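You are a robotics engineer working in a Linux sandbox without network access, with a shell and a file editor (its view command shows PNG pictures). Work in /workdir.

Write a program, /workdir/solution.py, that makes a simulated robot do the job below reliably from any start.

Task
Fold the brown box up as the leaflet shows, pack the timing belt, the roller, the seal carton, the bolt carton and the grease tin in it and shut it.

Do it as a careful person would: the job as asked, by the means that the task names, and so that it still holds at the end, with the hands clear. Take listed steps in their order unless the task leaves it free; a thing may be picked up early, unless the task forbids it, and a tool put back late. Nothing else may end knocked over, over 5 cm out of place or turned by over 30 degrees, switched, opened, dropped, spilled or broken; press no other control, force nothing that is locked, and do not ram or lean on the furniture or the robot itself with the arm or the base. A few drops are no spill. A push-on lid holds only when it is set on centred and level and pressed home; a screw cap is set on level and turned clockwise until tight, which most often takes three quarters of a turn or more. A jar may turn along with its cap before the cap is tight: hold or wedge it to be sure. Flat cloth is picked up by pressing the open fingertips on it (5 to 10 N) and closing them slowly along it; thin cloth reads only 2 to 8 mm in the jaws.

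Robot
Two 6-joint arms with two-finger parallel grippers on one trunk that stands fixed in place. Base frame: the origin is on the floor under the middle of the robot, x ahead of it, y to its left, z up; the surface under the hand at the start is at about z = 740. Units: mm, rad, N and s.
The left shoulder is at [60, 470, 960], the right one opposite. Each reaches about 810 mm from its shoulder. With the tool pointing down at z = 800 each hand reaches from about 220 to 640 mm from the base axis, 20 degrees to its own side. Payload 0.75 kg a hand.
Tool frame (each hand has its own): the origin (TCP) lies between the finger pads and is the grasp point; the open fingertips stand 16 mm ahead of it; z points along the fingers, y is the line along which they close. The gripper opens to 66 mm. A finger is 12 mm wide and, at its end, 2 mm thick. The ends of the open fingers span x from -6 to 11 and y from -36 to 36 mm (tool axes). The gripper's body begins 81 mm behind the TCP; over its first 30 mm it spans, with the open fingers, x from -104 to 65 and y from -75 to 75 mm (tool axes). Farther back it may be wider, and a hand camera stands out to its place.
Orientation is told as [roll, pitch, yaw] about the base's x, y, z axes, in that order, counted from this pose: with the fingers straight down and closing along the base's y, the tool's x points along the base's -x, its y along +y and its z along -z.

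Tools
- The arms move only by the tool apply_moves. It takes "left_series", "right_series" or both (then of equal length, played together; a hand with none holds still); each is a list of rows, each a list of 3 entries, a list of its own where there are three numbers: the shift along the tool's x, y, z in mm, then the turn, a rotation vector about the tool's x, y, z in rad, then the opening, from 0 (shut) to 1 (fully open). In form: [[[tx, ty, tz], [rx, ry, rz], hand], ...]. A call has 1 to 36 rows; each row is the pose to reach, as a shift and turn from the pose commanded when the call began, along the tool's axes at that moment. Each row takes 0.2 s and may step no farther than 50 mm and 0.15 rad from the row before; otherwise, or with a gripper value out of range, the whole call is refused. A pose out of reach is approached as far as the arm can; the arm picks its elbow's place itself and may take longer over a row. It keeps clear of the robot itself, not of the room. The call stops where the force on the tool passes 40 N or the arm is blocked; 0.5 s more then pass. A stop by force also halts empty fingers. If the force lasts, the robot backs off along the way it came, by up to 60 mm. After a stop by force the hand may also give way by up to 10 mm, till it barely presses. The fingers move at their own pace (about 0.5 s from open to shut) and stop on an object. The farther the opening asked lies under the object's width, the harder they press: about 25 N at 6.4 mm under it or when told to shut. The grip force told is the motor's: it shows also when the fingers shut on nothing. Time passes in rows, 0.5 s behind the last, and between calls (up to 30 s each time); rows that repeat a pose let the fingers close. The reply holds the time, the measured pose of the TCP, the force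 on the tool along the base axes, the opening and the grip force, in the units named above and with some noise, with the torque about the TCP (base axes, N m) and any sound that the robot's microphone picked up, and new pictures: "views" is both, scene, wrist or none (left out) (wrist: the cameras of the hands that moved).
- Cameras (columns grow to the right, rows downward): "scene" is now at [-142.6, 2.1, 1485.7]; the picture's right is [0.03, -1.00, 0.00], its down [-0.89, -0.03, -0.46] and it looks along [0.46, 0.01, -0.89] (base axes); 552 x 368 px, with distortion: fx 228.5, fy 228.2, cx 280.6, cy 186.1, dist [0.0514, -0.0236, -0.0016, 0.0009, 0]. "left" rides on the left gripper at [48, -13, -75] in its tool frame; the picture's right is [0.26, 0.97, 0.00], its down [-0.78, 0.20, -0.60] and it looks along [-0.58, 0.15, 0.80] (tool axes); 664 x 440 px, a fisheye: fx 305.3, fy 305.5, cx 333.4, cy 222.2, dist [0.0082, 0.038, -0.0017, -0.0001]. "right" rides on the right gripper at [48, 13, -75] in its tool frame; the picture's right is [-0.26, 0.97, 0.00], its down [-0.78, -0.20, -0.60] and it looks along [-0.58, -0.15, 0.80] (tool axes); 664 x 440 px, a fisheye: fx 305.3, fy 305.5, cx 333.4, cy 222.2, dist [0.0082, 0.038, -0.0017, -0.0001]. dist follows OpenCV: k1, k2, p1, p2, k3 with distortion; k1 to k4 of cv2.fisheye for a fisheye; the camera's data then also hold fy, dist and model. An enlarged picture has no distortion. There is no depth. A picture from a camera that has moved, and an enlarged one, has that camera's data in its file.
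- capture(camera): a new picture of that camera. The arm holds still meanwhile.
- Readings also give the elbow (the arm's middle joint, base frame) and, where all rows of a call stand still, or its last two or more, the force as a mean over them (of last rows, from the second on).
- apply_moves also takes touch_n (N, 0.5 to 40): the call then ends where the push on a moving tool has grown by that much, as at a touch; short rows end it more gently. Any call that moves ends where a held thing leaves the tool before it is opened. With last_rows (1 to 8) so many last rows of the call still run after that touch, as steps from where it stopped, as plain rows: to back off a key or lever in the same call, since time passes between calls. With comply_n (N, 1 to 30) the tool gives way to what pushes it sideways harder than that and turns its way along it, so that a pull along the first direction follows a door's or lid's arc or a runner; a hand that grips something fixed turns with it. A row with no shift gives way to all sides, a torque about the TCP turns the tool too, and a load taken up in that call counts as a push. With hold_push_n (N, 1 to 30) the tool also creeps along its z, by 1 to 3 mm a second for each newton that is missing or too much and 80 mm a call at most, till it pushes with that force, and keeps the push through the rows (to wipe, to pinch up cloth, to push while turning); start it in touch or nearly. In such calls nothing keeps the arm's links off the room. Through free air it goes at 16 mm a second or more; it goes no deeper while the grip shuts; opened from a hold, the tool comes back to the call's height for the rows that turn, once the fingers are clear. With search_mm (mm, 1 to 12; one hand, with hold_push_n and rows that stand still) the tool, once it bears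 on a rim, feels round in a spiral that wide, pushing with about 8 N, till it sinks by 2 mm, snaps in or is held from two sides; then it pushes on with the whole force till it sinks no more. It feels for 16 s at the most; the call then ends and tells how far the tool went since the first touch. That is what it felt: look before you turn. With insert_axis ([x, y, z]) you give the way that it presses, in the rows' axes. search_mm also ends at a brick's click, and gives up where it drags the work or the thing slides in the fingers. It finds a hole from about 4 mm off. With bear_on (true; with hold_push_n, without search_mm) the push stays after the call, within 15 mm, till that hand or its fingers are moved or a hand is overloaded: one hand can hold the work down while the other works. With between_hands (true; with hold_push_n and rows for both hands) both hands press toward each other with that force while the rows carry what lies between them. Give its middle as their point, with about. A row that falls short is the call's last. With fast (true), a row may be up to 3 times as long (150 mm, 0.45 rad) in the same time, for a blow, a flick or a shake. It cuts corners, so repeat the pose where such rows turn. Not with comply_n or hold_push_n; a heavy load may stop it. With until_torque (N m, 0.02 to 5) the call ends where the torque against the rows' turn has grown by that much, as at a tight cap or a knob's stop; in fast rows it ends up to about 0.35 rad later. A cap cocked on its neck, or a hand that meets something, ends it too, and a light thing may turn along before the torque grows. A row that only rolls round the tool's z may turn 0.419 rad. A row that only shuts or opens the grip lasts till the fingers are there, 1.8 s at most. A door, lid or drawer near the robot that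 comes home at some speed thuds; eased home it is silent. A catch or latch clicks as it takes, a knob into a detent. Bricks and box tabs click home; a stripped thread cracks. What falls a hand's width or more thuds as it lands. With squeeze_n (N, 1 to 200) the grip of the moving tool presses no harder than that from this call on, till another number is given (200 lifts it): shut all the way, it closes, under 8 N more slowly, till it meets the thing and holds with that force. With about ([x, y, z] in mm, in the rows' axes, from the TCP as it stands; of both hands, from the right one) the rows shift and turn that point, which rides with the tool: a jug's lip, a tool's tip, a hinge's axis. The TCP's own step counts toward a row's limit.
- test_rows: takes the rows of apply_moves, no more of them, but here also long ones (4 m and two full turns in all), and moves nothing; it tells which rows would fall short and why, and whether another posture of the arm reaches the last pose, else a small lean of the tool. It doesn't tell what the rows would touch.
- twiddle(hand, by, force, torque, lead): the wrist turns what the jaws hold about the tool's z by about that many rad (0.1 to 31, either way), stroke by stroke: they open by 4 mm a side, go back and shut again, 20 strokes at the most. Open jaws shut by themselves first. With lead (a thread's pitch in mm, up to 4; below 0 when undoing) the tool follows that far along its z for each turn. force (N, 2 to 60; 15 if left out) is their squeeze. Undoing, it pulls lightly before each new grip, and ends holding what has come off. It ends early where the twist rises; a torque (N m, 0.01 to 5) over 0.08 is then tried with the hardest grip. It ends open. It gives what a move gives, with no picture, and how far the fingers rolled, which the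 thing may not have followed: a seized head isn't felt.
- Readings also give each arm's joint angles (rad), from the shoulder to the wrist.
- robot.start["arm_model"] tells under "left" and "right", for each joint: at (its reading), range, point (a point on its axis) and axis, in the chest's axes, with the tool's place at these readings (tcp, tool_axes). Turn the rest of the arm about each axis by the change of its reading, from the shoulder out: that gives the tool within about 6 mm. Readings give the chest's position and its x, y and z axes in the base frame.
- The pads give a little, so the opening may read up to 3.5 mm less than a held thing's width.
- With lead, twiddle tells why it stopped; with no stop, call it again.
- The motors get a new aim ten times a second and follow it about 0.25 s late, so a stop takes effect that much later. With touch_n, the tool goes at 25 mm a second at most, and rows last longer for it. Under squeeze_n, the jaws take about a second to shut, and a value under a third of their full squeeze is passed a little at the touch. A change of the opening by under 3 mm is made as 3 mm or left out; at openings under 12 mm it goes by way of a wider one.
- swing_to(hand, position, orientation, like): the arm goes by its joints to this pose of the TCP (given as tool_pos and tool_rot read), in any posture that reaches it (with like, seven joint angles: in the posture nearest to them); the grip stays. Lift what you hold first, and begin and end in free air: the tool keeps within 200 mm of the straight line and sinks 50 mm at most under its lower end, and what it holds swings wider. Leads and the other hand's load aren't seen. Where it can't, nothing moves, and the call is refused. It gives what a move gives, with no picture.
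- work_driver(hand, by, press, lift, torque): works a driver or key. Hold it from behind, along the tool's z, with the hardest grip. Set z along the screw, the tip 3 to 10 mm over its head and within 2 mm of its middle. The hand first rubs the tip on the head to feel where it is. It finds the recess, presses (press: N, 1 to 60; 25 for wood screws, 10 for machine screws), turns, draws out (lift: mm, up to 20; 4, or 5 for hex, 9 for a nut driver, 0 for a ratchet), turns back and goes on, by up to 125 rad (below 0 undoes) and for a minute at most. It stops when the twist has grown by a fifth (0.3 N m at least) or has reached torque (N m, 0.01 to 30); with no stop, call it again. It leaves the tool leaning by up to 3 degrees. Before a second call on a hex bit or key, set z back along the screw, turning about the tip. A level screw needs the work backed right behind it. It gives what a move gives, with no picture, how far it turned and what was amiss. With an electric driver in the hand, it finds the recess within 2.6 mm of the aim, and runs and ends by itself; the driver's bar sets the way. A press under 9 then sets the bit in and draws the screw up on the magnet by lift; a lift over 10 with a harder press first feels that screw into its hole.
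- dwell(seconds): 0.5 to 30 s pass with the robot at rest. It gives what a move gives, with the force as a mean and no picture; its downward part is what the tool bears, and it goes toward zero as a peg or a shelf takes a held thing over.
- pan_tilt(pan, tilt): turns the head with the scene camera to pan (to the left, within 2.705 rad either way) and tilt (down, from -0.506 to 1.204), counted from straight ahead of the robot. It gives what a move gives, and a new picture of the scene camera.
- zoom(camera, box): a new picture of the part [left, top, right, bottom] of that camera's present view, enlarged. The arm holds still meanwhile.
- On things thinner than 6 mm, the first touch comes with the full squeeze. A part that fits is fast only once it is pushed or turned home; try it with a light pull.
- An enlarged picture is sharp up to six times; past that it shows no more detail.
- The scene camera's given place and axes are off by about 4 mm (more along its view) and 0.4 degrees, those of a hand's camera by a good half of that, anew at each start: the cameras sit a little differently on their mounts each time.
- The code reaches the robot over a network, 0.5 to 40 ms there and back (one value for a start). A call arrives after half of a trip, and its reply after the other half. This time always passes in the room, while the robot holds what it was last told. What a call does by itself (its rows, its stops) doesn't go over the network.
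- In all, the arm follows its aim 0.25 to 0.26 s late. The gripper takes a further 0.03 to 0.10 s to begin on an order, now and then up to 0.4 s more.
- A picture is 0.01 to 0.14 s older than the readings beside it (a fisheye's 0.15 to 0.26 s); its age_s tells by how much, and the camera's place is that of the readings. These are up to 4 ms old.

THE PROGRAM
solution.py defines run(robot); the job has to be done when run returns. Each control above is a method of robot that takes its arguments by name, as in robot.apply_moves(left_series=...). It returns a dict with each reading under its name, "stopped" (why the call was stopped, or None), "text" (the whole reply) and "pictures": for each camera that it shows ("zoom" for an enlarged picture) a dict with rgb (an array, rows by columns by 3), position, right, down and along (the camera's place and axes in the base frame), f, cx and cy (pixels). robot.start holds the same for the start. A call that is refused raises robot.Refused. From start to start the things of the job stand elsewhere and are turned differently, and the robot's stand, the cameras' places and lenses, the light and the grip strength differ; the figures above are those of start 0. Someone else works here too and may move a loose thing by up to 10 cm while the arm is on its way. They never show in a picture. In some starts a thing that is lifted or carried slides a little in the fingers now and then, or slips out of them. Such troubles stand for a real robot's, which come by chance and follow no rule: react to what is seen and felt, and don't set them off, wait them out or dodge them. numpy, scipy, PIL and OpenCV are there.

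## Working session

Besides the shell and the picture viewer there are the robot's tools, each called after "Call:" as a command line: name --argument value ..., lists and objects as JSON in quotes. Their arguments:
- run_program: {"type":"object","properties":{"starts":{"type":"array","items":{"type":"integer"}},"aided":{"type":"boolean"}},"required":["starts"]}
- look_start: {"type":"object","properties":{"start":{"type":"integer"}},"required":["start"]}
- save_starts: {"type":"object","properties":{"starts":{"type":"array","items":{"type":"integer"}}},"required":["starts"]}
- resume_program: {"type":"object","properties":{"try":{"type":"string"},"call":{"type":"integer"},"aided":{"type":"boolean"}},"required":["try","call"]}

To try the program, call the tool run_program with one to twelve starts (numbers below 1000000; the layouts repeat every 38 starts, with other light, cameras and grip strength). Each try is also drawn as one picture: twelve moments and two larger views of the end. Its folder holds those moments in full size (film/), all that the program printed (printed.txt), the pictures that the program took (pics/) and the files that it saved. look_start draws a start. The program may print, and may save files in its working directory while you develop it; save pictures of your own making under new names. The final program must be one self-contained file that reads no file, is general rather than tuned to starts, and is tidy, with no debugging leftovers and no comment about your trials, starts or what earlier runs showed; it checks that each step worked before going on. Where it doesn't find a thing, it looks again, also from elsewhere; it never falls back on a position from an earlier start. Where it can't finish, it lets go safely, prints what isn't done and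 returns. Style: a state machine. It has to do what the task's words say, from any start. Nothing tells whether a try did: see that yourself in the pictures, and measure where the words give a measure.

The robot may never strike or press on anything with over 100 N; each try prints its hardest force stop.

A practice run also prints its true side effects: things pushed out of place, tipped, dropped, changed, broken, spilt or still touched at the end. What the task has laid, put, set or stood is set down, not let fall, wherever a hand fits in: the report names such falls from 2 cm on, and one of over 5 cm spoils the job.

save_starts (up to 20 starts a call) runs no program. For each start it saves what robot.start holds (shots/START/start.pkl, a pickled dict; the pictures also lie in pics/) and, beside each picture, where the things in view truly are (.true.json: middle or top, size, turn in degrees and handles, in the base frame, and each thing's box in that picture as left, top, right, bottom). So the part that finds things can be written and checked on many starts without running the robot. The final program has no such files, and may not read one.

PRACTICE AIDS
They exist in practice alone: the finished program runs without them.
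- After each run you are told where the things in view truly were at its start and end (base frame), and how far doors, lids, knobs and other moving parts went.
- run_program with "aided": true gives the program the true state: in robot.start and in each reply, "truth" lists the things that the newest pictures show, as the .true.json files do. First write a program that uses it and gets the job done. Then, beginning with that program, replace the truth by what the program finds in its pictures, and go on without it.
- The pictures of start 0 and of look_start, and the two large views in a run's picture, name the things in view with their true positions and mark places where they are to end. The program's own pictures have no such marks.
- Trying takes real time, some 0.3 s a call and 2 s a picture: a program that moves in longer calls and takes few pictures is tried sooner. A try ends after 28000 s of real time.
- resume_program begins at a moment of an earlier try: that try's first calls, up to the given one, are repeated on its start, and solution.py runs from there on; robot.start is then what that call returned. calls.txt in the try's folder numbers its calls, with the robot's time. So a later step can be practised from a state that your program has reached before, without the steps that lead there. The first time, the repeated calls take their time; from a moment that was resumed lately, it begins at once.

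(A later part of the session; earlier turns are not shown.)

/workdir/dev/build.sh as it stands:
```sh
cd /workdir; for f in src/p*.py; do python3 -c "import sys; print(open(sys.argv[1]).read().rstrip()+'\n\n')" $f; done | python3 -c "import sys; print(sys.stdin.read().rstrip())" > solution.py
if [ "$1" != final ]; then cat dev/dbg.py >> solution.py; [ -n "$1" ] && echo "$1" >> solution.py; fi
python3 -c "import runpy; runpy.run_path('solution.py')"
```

Call:
run_program --starts '[178,179,180]' --aided true

```text
start 178: the program ran to its end; ended at 307 s after 172 calls; force stops 1, the hardest at 40 N; side effects: none; picture: runs/167_start178/film.png
truly, at the start (base frame, mm): brown box middle [321.0, -64.0, 741.0], turned 20.0 degrees; timing belt middle [577.0, -356.0, 753.0], turned 16.0 degrees; brown box inside top [321.0, -62.0, 743.0], turned 20.0 degrees; roller middle [377.0, -410.0, 753.0], turned 27.0 degrees; seal carton middle [520.0, 386.0, 751.0], turned -82.0 degrees; bolt carton middle [410.0, 319.0, 752.0], turned -171.0 degrees; grease tin middle [310.0, 393.0, 752.0], turned 83.0 degrees; brown box right lid wing middle [350.0, 191.0, 741.0], turned to 0.0 degrees (shut 90.0, open 0.0); brown box lid middle [243.0, 148.0, 741.0], turned to -0.0 degrees (shut 90.0, open 0.0); brown box right back ear middle [399.0, 87.0, 741.0], turned to 0.0 degrees (shut 90.0, open 0.0); brown box lid flap middle [206.0, 248.0, 741.0], turned to 0.0 degrees (shut 90.0, open 0.0); brown box back wall middle [281.0, 45.0, 741.0], turned to -0.0 degrees (shut 90.0, open 0.0); brown box left side middle [203.0, -108.0, 741.0], turned to 0.0 degrees (shut 90.0, open 0.0); brown box front wall middle [361.0, -173.0, 741.0], turned to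 -0.0 degrees (shut 90.0, open 0.0); brown box left back ear middle [164.0, 1.0, 741.0], turned to 0.0 degrees (shut 90.0, open 0.0); brown box left front ear middle [244.0, -218.0, 741.0], turned to -0.0 degrees (shut 90.0, open 0.0)
truly, at the end (base frame, mm): brown box middle [381.0, -68.0, 741.0], turned 0.0 degrees; timing belt middle [577.0, -356.0, 753.0], turned 16.0 degrees; brown box inside top [381.0, -67.0, 743.0], turned 0.0 degrees; roller middle [393.0, -464.0, 753.0], turned 26.0 degrees; seal carton middle [520.0, 386.0, 751.0], turned -82.0 degrees; bolt carton middle [403.0, 386.0, 752.0], turned 179.0 degrees; grease tin middle [310.0, 393.0, 752.0], turned 83.0 degrees; brown box back wall middle [381.0, 47.0, 742.0], turned to 0.0 degrees (shut 90.0, open 0.0); brown box left back ear middle [256.0, 47.0, 742.0], turned to 0.2 degrees (shut 90.0, open 0.0); brown box left side middle [256.0, -68.0, 742.0], turned to 0.2 degrees (shut 90.0, open 0.0); brown box right side middle [482.0, -68.0, 766.0], turned to 91.1 degrees (shut 90.0, open 0.0); brown box right back ear middle [500.0, 41.0, 766.0], turned to -39.2 degrees (shut 90.0, open 0.0); brown box lid middle [382.0, 158.0, 742.0], turned to -0.1 degrees (shut 90.0, open 0.0); brown box front wall middle [381.0, -184.0, 742.0], turned to 0.2 degrees (shut 90.0, open 0.0); brown box left lid wing middle [266.0, 161.0, 742.0], turned to 0.3 degrees (shut 90.0, open 0.0); brown box left front ear middle [256.0, -186.0, 742.0], turned to 0.3 degrees (shut 90.0, open 0.0)
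truly, parts that move: brown box right lid wing turns from 90 (shut) to 0 (open) degrees: 0 at the start, 0 to 0.3 on the way, 0.3 at the end; brown box lid turns from 90 (shut) to 0 (open) degrees: -0 at the start, -0.3 to -0 on the way, -0.1 at the end; brown box right back ear turns from 90 (shut) to 0 (open) degrees: 0 at the start, -76.8 to 0.2 on the way, -39.2 at the end; brown box lid flap turns from 90 (shut) to 0 (open) degrees: 0 at the start, 0 to 0.3 on the way, 0.3 at the end; brown box back wall turns from 90 (shut) to 0 (open) degrees: -0 at the start, -0 to 0.3 on the way, 0 at the end; brown box left side turns from 90 (shut) to 0 (open) degrees: 0 at the start, 0 to 0.2 on the way, 0.2 at the end; brown box front wall turns from 90 (shut) to 0 (open) degrees: -0 at the start, -0 to 0.4 on the way, 0.2 at the end; brown box left back ear turns from 90 (shut) to 0 (open) degrees: 0 at the start, 0 to 0.2 on the way, 0.2 at the end

start 179: the program ran to its end; ended at 299 s after 167 calls; force stops 0; side effects: none; picture: runs/167_start179/film.png
truly, at the start (base frame, mm): brown box middle [476.0, -119.0, 741.0], turned 9.0 degrees; timing belt middle [748.0, -345.0, 753.0], turned 158.0 degrees; brown box inside top [476.0, -117.0, 743.0], turned 9.0 degrees; roller middle [459.0, -399.0, 753.0], turned -120.0 degrees; seal carton middle [610.0, 334.0, 751.0], turned 52.0 degrees; bolt carton middle [494.0, 454.0, 752.0], turned 177.0 degrees; grease tin middle [309.0, 256.0, 752.0], turned -16.0 degrees; brown box left side middle [352.0, -138.0, 741.0], turned to 0.0 degrees (shut 90.0, open 0.0); brown box left lid wing middle [328.0, 91.0, 741.0], turned to 0.0 degrees (shut 90.0, open 0.0); brown box left front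 ear middle [370.0, -254.0, 741.0], turned to -0.0 degrees (shut 90.0, open 0.0); brown box left back ear middle [335.0, -24.0, 741.0], turned to 0.0 degrees (shut 90.0, open 0.0); brown box lid flap middle [427.0, 210.0, 741.0], turned to 0.0 degrees (shut 90.0, open 0.0); brown box lid middle [443.0, 105.0, 741.0], turned to 0.0 degrees (shut 90.0, open 0.0); brown box front wall middle [494.0, -233.0, 741.0], turned to -0.0 degrees (shut 90.0, open 0.0); brown box back wall middle [459.0, -5.0, 741.0], turned to -0.0 degrees (shut 90.0, open 0.0); brown box wall top middle [498.0, -261.0, 741.0], turned to -0.0 degrees (shut 90.0, open 0.0)
truly, at the end (base frame, mm): brown box middle [390.0, -72.0, 741.0], turned -2.0 degrees; timing belt middle [748.0, -345.0, 753.0], turned 158.0 degrees; brown box inside top [390.0, -70.0, 743.0], turned -2.0 degrees; roller middle [421.0, -463.0, 753.0], turned -120.0 degrees; seal carton middle [610.0, 334.0, 751.0], turned 52.0 degrees; bolt carton middle [494.0, 454.0, 752.0], turned 177.0 degrees; grease tin middle [366.0, 387.0, 752.0], turned -15.0 degrees; brown box back wall middle [394.0, 44.0, 742.0], turned to 0.1 degrees (shut 90.0, open 0.0); brown box left back ear middle [269.0, 47.0, 742.0], turned to 0.3 degrees (shut 90.0, open 0.0); brown box left side middle [265.0, -68.0, 742.0], turned to 0.3 degrees (shut 90.0, open 0.0); brown box right side middle [491.0, -75.0, 766.0], turned to 91.3 degrees (shut 90.0, open 0.0); brown box right back ear middle [512.0, 33.0, 766.0], turned to -39.3 degrees (shut 90.0, open 0.0); brown box lid middle [398.0, 154.0, 742.0], turned to -0.1 degrees (shut 90.0, open 0.0); brown box front wall middle [387.0, -188.0, 742.0], turned to 0.1 degrees (shut 90.0, open 0.0);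 brown box left lid wing middle [282.0, 161.0, 742.0], turned to 0.2 degrees (shut 90.0, open 0.0); brown box left front ear middle [261.0, -185.0, 742.0], turned to 0.3 degrees (shut 90.0, open 0.0)
truly, parts that move: brown box left side turns from 90 (shut) to 0 (open) degrees: 0 at the start, 0 to 0.3 on the way, 0.3 at the end; brown box left lid wing turns from 90 (shut) to 0 (open) degrees: 0 at the start, 0 to 0.2 on the way, 0.2 at the end; brown box left front ear turns from 90 (shut) to 0 (open) degrees: -0 at the start, -0 to 0.3 on the way, 0.3 at the end; brown box left back ear turns from 90 (shut) to 0 (open) degrees: 0 at the start, 0 to 0.3 on the way, 0.3 at the end; brown box lid flap turns from 90 (shut) to 0 (open) degrees: 0 at the start, 0 to 0.2 on the way, 0.2 at the end; brown box lid turns from 90 (shut) to 0 (open) degrees: 0 at the start, -0.4 to 0 on the way, -0.1 at the end; brown box front wall turns from 90 (shut) to 0 (open) degrees: -0 at the start, -0 to 0.5 on the way, 0.1 at the end; brown box back wall turns from 90 (shut) to 0 (open) degrees: -0 at the start, -0 to 0.3 on the way, 0.1 at the end

start 180: the program ran to its end; ended at 365 s after 199 calls; force stops 0; side effects: none; picture: runs/167_start180/film.png
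truly, at the start (base frame, mm): brown box middle [425.0, -70.0, 741.0], turned 9.0 degrees; timing belt middle [369.0, -468.0, 753.0], turned -127.0 degrees; brown box inside top [425.0, -68.0, 743.0], turned 9.0 degrees; roller middle [286.0, -343.0, 753.0], turned 166.0 degrees; seal carton middle [301.0, 333.0, 751.0], turned 172.0 degrees; bolt carton middle [540.0, 248.0, 752.0], turned -73.0 degrees; grease tin middle [691.0, 218.0, 752.0], turned -120.0 degrees; brown box front wall middle [442.0, -184.0, 741.0], turned to -0.0 degrees (shut 90.0, open 0.0); brown box left front ear middle [319.0, -205.0, 741.0], turned to -0.0 degrees (shut 90.0, open 0.0); brown box wall top middle [447.0, -211.0, 741.0], turned to -0.0 degrees (shut 90.0, open 0.0); brown box left side middle [301.0, -89.0, 741.0], turned to 0.0 degrees (shut 90.0, open 0.0); brown box inner wall middle [451.0, -238.0, 741.0], turned to 0.0 degrees (shut 90.0, open 0.0); brown box right front ear middle [567.0, -167.0, 741.0], turned to -0.0 degrees (shut 90.0, open 0.0); brown box right side middle [549.0, -51.0, 741.0], turned to 0.0 degrees (shut 90.0, open 0.0); brown box back wall middle [407.0, 45.0, 741.0], turned to -0.0 degrees (shut 90.0, open 0.0); brown box left back ear middle [283.0, 25.0, 741.0], turned to 0.0 degrees (shut 90.0, open 0.0)
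truly, at the end (base frame, mm): brown box middle [385.0, -68.0, 741.0], turned 0.0 degrees; timing belt middle [398.0, -463.0, 753.0], turned -1.0 degrees; brown box inside top [385.0, -66.0, 743.0], turned 0.0 degrees; roller middle [286.0, -343.0, 753.0], turned 166.0 degrees; seal carton middle [358.0, 389.0, 751.0], turned -90.0 degrees; bolt carton middle [460.0, 369.0, 752.0], turned 0.0 degrees; grease tin middle [691.0, 218.0, 752.0], turned -120.0 degrees; brown box back wall middle [385.0, 48.0, 742.0], turned to 0.1 degrees (shut 90.0, open 0.0); brown box left back ear middle [260.0, 47.0, 742.0], turned to 0.3 degrees (shut 90.0, open 0.0); brown box left side middle [260.0, -68.0, 742.0], turned to 0.2 degrees (shut 90.0, open 0.0); brown box right side middle [486.0, -68.0, 766.0], turned to 91.3 degrees (shut 90.0, open 0.0); brown box right back ear middle [503.0, 42.0, 766.0], turned to -38.5 degrees (shut 90.0, open 0.0); brown box lid middle [385.0, 158.0, 742.0], turned to -0.1 degrees (shut 90.0, open 0.0); brown box front wall middle [386.0, -184.0, 742.0], turned to 0.2 degrees (shut 90.0, open 0.0); brown box left lid wing middle [269.0, 161.0, 742.0], turned to 0.2 degrees (shut 90.0, open 0.0); brown box left front ear middle [260.0, -186.0, 742.0], turned to 0.2 degrees (shut 90.0, open 0.0)
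truly, parts that move: brown box front wall turns from 90 (shut) to 0 (open) degrees: -0 at the start, -0 to 0.6 on the way, 0.2 at the end; brown box left front ear turns from 90 (shut) to 0 (open) degrees: -0 at the start, -0 to 0.2 on the way, 0.2 at the end; brown box wall top turns from 90 (shut) to 0 (open) degrees: -0 at the start, -0 to -0 on the way, -0 at the end; brown box left side turns from 90 (shut) to 0 (open) degrees: 0 at the start, 0 to 0.2 on the way, 0.2 at the end; brown box inner wall turns from 90 (shut) to 0 (open) degrees: 0 at the start, 0 to 0 on the way, -0 at the end; brown box right front ear turns from 90 (shut) to 0 (open) degrees: -0 at the start, -75.3 to -0 on the way, -38.5 at the end; brown box right side turns from 90 (shut) to 0 (open) degrees: 0 at the start, 0 to 160 on the way, 91.3 at the end; brown box back wall turns from 90 (shut) to 0 (open) degrees: -0 at the start, -0 to 0.3 on the way, 0.1 at the end
```

```bash
cd /workdir && grep -n "NOTE.*stopped" runs/167_start178/printed.txt | cut -c1-250; n=$(grep -o "NOTE\[[0-9]*\] stopped" runs/167_start178/printed.txt | head -1 | grep -o "[0-9]*"); grep -E "^($((n-3))|$((n-2))|$((n-1))|$n|$((n+1))|$((n+2))) " runs/167_start178/moves.txt | cut -c1-330; sed -n 1,40p runs/167_start178/printed.txt | cut -c1-200 | head -40; for s in 179 180; do python3 - <<E
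import re
L=[l.split() for l in open('/workdir/runs/166_start$s/calls.txt')][:260]
print($s, ' '.join(f"{l[0]}:{l[3][:3]}" for l in L if l[3]!='apply_moves'))
E
done
```

```text
19:   NOTE[101] stopped in row 23 (left hand): the force on the tool passed its limit at 40 N drag:1326 bring:2061 prepare:2073
98 travel:547 approach:1233 drag:1302 | l* at [277. 173.  70.] err [-0.5 -0.3 -0.4] push [0. 0. 0.] F [-0.  3.  1.] w 65.6/66 g 0 # 
99 approach:1235 drag:1302 bring:2061 | l* at [277. 173.  14.] err [-0.7 -0.3  0.3] push [0. 0. 0.] F [ 1. -1.  1.] w 65.6/66 g 0 # 
100 drag:1303 bring:2061 prepare:2073 | l* at [277. 173.   4.] err [-3.1  2.8 -1.3] push [  0.   0. -12.] F [-4.  3. 19.] w 64.6/66 g 0 | r* at [333. -84.   4.] err [-2.6 -1.9 -0.1] push [  0.   0. -12.] F [-4. -4. 19.] w 65.6/66 g 0 # 
101 drag:1326 bring:2061 prepare:2073 | l* at [425. 175.   3.] err [-29.8   4.1  -0.1] push [ 10.  -2. -16.] F [ 2. -2.  6.] w 65.6/66 g 0 | r* at [385. -85.   4.] err [-12.7   1.3   0.1] push [ 1.  1. -7.] F [1. 2. 6.] w 66.0/66 g 0 # 
102 withdraw:1259 recover:2005 | r* at [372. -84.  90.] err [1.7 2.6 7.1] push [0. 0. 0.] F [ 1.  0. -3.] w 66.0/66 g 0 # 
103 withdraw:1259 recover:2005 | l* at [395. 179.  90.] err [ 2.  -1.3  6.6] push [0. 0. 0.] F [ 1. -0. -1.] w 65.6/66 g 0 # 
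== survey the table @call 1 t=1
  anchor[2] left err [0.3 0.1 0. ] -> [ 0.2  0.3 -1.6] other [ 0.  -0.1 -0.1] -> [ 0.  -0.1 -0.1] F [-0.  0.  0.] -> [ 0.  1. -0.] w 66.0 dt 0.7 _anchor:2377 travel:541 park:1247
  anchor[4] right err [-0.  -0.2 -0.1] -> [-0.1  0.1 -2.1] other [-0.1  0.9  2.6] -> [-0.2  0.9  2.5] F [ 2. -0.  1.] -> [2. 0. 0.] w 66.0 dt 0.8 _anchor:2377 travel:541 park:1247
  map_table[9] (array([570.,  64.]), np.float64(195.0), array([-592.,  648.]), [np.float64(-682.0)], [np.float64(648.0)], {'timi': [572.0, -350.0], 'roll': [375.0, -403.0], 'seal': [521.0, 388.0], 'bo
== calibrate the arms @call 10 t=14
  look0[11] s q=0.99 at [320.2 -60.2  20.1] err [-0.8  3.8 -0.2]
  look1[55] s q=0.99 at [320.2 -60.2  20.1] err [-0.8  3.8 -0.2]
  map_table[59] (array([572.,  68.]), np.float64(195.0), array([-596.,  648.]), [np.float64(-686.0)], [np.float64(648.0)], {'timi': [582.0, -349.0], 'roll': [384.0, -405.0], 'seal': [518.0, 392.0], 'b
== raise the far side @call 60 t=114
  look2[61] s q=1.00 at [324.  -60.5  21. ] err [3.  3.5 0.7]
  spot sK roller [ 383.4 -405.7  740. ] [  6.4   4.3 -27. ]
  plan[62] ('roller', np.float64(0.96), 'right', (90, 0), array([ 400., -460.,  740.]))
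  spot rK roller [ 383.8 -405.   740. ] [  6.8   5.  -27. ]
  look3[78] s q=1.00 at [324.  -60.5  21. ] err [3.  3.5 0.7]
  spot sK bolt carton [408.4 323.  740. ] [-1.6  4.   1.1]
  plan[79] ('bolt carton', np.float64(0.99), 'left', (90, 0), array([400., 390., 740.]))
  spot lK bolt carton [407.2 323.6 740. ] [-2.8  4.6  0.2]
  look4[95] s q=1.00 at [324.  -60.5  21. ] err [3.  3.5 0.7]
   NOTE[101] stopped in row 23 (left hand): the force on the tool passed its limit at 40 N drag:1326 bring:2061 prepare:2073
Failed to raise the far side: a move was stopped: stopped in row 23 (left hand): the force on the tool passed its limit at 40 N (the readings are from after the stop); the commanded pose is now the me
  anchor[104] left err [ 2.  -1.3  6.6] -> [ 2.1 -1.1  7.4] other [2.1 3.2 8.9] -> [2.2 3.3 9.2] F [-1.  1. -2.] -> [-0. -0. -2.] w 65.6 dt 0.8 _anchor:2377 travel:541 park:1247
  anchor[106] right err [ 3.   4.1 10.8] -> [ 2.4  3.2 11. ] other [-0.3 -0.6  2.5] -> [-0.4 -0.6  2.4] F [ 2. -0.  2.] -> [2. 0. 0.] w 66.0 dt 0.8 _anchor:2377 travel:541 park:1247
== raise the far side @call 108 t=192
  look5[109] s q=0.99 at [372.2 -59.6   7.9] err [3.2 4.2 0.7]
  drag[116] [385. -60.   0.]
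  look6[119] s q=0.99 at [387.9 -59.9   1.8] err [3.7 4.3 0.7]
  look7[126] r q=0.99 at [388.3 -60.7   1.9] err [3.5 4.3 0.7] fs=0/0 ffe=-0/0 fbe=1/0
  look8[138] r q=1.00 at [386.6 -62.    1.2] err [3.8 4.  0.6] fs=16/16 ffe=-1/0 fbe=1/0
  look9[150] r q=1.00 at [384.7 -63.5   0.5] err [3.9 3.9 0.6] fs=30/30 ffe=-2/0 fbe=2/0
  look10[169] r q=0.99 at [384.3 -63.8   0.3] err [3.7 3.8 0.6] fs=92/91 ffe=-40/-39 fbe=-39/-39
== raise the near side @call 172 t=307
Not done: raise the near side, fold the near back ear in, fold the near front ear in, fold the far back ear in, fold the far front ear in, bend the inner wall, lock the front wall, raise the far wing,
final fs=91 fbe=-39
                                                                                                                                                                                                        
179 1:swi 3:swi 5:pan 6:zoo 7:zoo 8:zoo 9:zoo 52:zoo 53:pan 54:zoo 55:zoo 56:zoo 57:zoo 58:zoo 74:zoo 75:zoo 85:zoo 86:zoo 102:zoo 112:zoo 122:zoo 128:zoo 139:swi 141:swi 143:zoo 149:zoo 161:zoo 180:zoo 185:zoo 195:zoo 201:zoo 213:zoo 225:zoo 237:zoo 249:zoo
180 1:swi 3:swi 5:pan 6:zoo 7:zoo 8:zoo 9:zoo 52:zoo 53:pan 54:zoo 55:zoo 56:zoo 57:zoo 58:zoo 66:swi 68:zoo 69:zoo 85:zoo 86:zoo 87:swi 103:zoo 104:zoo 120:zoo 131:zoo 144:zoo 155:zoo 166:zoo 177:zoo 183:zoo 195:zoo 207:zoo 225:zoo 230:zoo 240:zoo 246:zoo 259:swi
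```

```bash
cd /workdir && sed -n '/raise the far side/,$p' runs/167_start180/printed.txt | grep -v anchor | cut -c1-170 | head -40; sed -n '/raise the far side/,$p' runs/167_start179/printed.txt | grep -v anchor | cut -c1-170 | head -30; grep "drag:13[0-9][0-9]" runs/167_start180/moves.txt | grep -v "travel\|approach" | cut -c1-260
```

```text
== raise the far side @call 59 t=106
  look2[60] s q=0.99 at [428.7 -68.1   9. ] err [3.9 1.5 0.2]
  spot sK timing belt [ 372.4 -466.3  740. ] [ 3.4  1.7 -0.3]
  plan[61] ('timing belt', np.float64(0.98), 'right', (90, 0), array([ 400., -460.,  740.]))
  spot rK timing belt [ 379.1 -464.6  740. ] [10.1  3.4 -1.5]
  look3[77] s q=0.99 at [428.5 -68.1   9. ] err [3.7 1.5 0.2]
  spot sK seal carton [302.7 333.6 740. ] [ 1.7  0.6 -0.2]
  plan[78] ('seal carton', np.float64(0.99), 'left', (90, 0), array([360., 390., 740.]))
  spot lK seal carton [303.2 333.9 740. ] [2.2 0.9 0.1]
  look4[94] s q=0.99 at [428.5 -68.1   9. ] err [3.7 1.5 0.2]
  spot sK bolt carton [542.3 250.4 740. ] [2.3 2.4 0.3]
  plan[95] ('bolt carton', np.float64(0.99), 'left', (90, 0), array([460., 370., 740.]))
  spot lK bolt carton [542.1 250.6 740. ] [2.1 2.6 0.8]
  look5[111] s q=1.00 at [428.5 -68.1   9. ] err [3.7 1.5 0.2]
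  drag[118] [385. -60.   0.]
  look6[121] s q=1.00 at [399.7 -61.7   3.8] err [3.7 1.7 0.1]
  drag[131] [385. -60.   0.]
  look7[134] s q=1.00 at [394.1 -61.2   2.4] err [3.7 1.6 0.2]
  drag[144] [385. -60.   0.]
  look8[147] s q=1.00 at [391.8 -61.    1.6] err [4.  1.4 0.3]
  look9[154] r q=1.00 at [393.3 -62.6   1.7] err [4.3 1.6 0.2] fs=1/0 ffe=-0/0 fbe=1/0
  look10[166] r q=1.00 at [392.1 -64.    1.2] err [4.5 1.4 0.3] fs=15/15 ffe=-0/0 fbe=1/0
  look11[178] r q=0.99 at [389.6 -66.1   0.2] err [4.4 1.3 0.1] fs=30/29 ffe=-0/0 fbe=0/0
  look12[196] r q=0.99 at [389.5 -66.6   0.1] err [4.3 1.2 0.1] fs=92/91 ffe=-39/-38 fbe=-39/-39
== raise the near side @call 199 t=365
Not done: raise the near side, fold the near back ear in, fold the near front ear in, fold the far back ear in, fold the far front ear in, bend the inner wall, lock the f
final fs=91 fbe=-38
                                                                                                                                                                          
== raise the far side @call 59 t=107
  look2[60] s q=1.00 at [ 473.  -115.7    9. ] err [-3.4  3.3  0.5]
  spot sK roller [ 456.1 -396.2  740. ] [-2.9  2.8 30. ]
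  plan[61] ('roller', np.float64(0.96), 'right', (90, 0), array([ 420., -460.,  740.]))
  spot rK roller [ 457.8 -395.9  740. ] [-1.2  3.1 30. ]
  look3[77] s q=1.00 at [ 472.9 -115.7    9. ] err [-3.5  3.3  0.5]
  spot sK grease tin [301.8 257.4 740. ] [-7.2  1.4 16. ]
  plan[78] ('grease tin', np.float64(0.98), 'left', (90, 0), array([360., 390., 740.]))
  spot lK grease tin [302.2 257.2 740. ] [-6.8  1.2 16. ]
  look4[94] s q=1.00 at [ 472.9 -115.7    9. ] err [-3.5  3.3  0.5]
  drag[101] [385. -60.   0.]
  look5[104] s q=0.99 at [403.2 -71.6   2.6] err [-4.2  2.6  0.4]
  drag[111] [385. -60.   0.]
  look6[114] s q=0.99 at [390.9 -63.    0.7] err [-4.5  2.6  0.4]
  look7[121] r q=0.99 at [392.2 -64.1   0.8] err [-3.4  2.5  0.5] fs=-0/0 ffe=0/0 fbe=-0/0
  look8[133] r q=0.99 at [389.5 -65.9  -0.3] err [-3.7  2.7  0.5] fs=14/15 ffe=0/0 fbe=0/0
  look9[145] r q=0.99 at [386.5 -68.3  -1.5] err [-3.5  2.7  0.3] fs=27/29 ffe=-0/0 fbe=1/0
  look10[164] r q=0.99 at [386.  -68.9  -1.7] err [-3.6  2.5  0.4] fs=92/91 ffe=-40/-39 fbe=-39/-39
== raise the near side @call 167 t=299
Not done: raise the near side, fold the near back ear in, fold the near front ear in, fold the far back ear in, fold the far front ear in, bend the inner wall, lock the f
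final fs=91 fbe=-39
                                                                                                                                                                          
116 drag:1303 bring:2061 prepare:2073 | l* at [392. 164.   4.] err [-2.2  1.8 -0. ] push [  0.   0. -12.] F [-5.  4. 20.] w 64.7/66 g 0 | r* at [432. -93.   4.] err [-2.3 -1.2  0.5] push [  0.   0. -12.] F [-4. -4. 19.] w 65.5/66 g 0 # 
117 drag:1326 bring:2061 prepare:2073 | l* at [385. 175.   4.] err [ 0.9  1.6 -0.1] push [ 2.  0. -7.] F [ 3. -4.  4.] w 65.5/66 g 0 | r* at [385. -85.   5.] err [-4.1  1.   0.4] push [ -9.   1. -18.] F [10.  1. 15.] w 65.8/66 g 0 # 
118 drag:1332 bring:2061 prepare:2073 | l* at [386. 177.  74.] err [ 0.5  0.2 -1.1] push [0. 0. 0.] F [ 0.  1. -3.] w 65.5/66 g 0 | r* at [381. -84.  75.] err [-1.3 -0.8 -2.2] push [0. 0. 0.] F [-0.  0. -2.] w 66.0/66 g 0 # 
126 drag:1303 bring:2061 prepare:2073 | l* at [384. 173.   4.] err [-1.8  1.9 -0.2] push [  0.   0. -12.] F [-2.  3. 18.] w 65.0/66 g 0 | r* at [401. -87.   4.] err [-3.2 -0.3  0.4] push [  0.   0. -12.] F [-5. -7. 21.] w 65.0/66 g 0 # 
127 drag:1326 bring:2061 prepare:2073 | l* at [385. 175.   4.] err [-0.7  0.3  0. ] push [ 3. -0. -6.] F [-3.  1.  9.] w 65.3/66 g 0 | r* at [385. -85.   4.] err [ 1.  -1.8  0.4] push [ -9.   1. -18.] F [12.  1. 14.] w 65.8/66 g 0 # 
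128 drag:1326 bring:2061 prepare:2073 | l* at [385. 175.   4.] err [-0.7  0.4  0. ] push [ 3. -0. -6.] F [-3. -0. 11.] w 65.3/66 g 0 | r* at [385. -85.   4.] err [ 0.6 -1.8  0.4] push [-11.   1. -18.] F [10. -2. 12.] w 65.8/66 g 0 # 
129 drag:1326 bring:2061 prepare:2073 | l* at [385. 175.   4.] err [-0.6  0.4  0. ] push [ 4. -0. -6.] F [-5.  1. 11.] w 65.3/66 g 0 | r* at [385. -85.   4.] err [ 0.5 -1.9  0.3] push [-13.   1. -18.] F [12. -2. 15.] w 65.8/66 g 0 # 
130 drag:1326 bring:2061 prepare:2073 | l* at [385. 175.   4.] err [-0.5  0.8  0. ] push [ 4. -0. -6.] F [-5.  1. 13.] w 65.3/66 g 0 | r* at [385. -85.   4.] err [-5.9  1.3  0.5] push [-14.   1. -18.] F [ 9. -4. 13.] w 65.3/66 g 0 # 
131 drag:1332 bring:2061 prepare:2073 | l* at [385. 176.  74.] err [ 0.8 -0.6 -0.8] push [0. 0. 0.] F [ 1.  0. -2.] w 65.5/66 g 0 | r* at [379. -84.  75.] err [-1.3 -1.  -2.5] push [0. 0. 0.] F [ 0.  1. -3.] w 66.0/66 g 0 # 
139 drag:1303 bring:2061 prepare:2073 | l* at [384. 174.   4.] err [-3.1  1.2 -0.2] push [  0.   0. -12.] F [-3.  4. 19.] w 64.5/66 g 0 | r* at [395. -86.   4.] err [-1.8 -1.1  0.7] push [  0.   0. -12.] F [-3. -4. 18.] w 65.3/66 g 0 # 
140 drag:1326 bring:2061 prepare:2073 | l* at [385. 175.   4.] err [-2.3  0.3  0. ] push [ 3. -0. -6.] F [-4.  2. 10.] w 65.3/66 g 0 | r* at [385. -85.   5.] err [ 1.9 -2.6 -0.1] push [ -9.   1. -18.] F [12.  1. 13.] w 65.8/66 g 0 # 
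141 drag:1326 bring:2061 prepare:2073 | l* at [385. 175.   4.] err [-2.2  0.3  0. ] push [ 3. -0. -6.] F [-7.  3. 11.] w 65.3/66 g 0 | r* at [385. -85.   5.] err [ 1.6 -2.5 -0.1] push [-11.   1. -18.] F [ 9. -4. 13.] w 65.5/66 g 0 # 
142 drag:1326 bring:2061 prepare:2073 | l* at [385. 175.   4.] err [-2.   0.5  0. ] push [ 4. -0. -6.] F [-8.  3. 11.] w 65.3/66 g 0 | r* at [385. -85.   5.] err [ 1.  -2.1  0.1] push [-13.   1. -18.] F [11. -3. 15.] w 65.3/66 g 0 # 
143 drag:1326 bring:2061 prepare:2073 | l* at [385. 175.   4.] err [-1.3  0.8 -0.2] push [ 4.  0. -6.] F [-6.  2. 13.] w 65.3/66 g 0 | r* at [385. -85.   5.] err [-5.5  1.1  0.3] push [-14.   1. -18.] F [11. -4. 12.] w 65.5/66 g 0 # 
144 drag:1332 bring:2061 prepare:2073 | l* at [384. 176.  74.] err [-0.1  0.5 -0.5] push [0. 0. 0.] F [ 1.  1. -3.] w 65.5/66 g 0 | r* at [380. -84.  75.] err [-0.1 -0.1 -3.3] push [0. 0. 0.] F [ 0.  0. -2.] w 66.0/66 g 0 # 
```

```bash
cd /workdir && sh dev/build.sh final && cmp solution.py dev/final_166.py && echo same
```

```text
same
```

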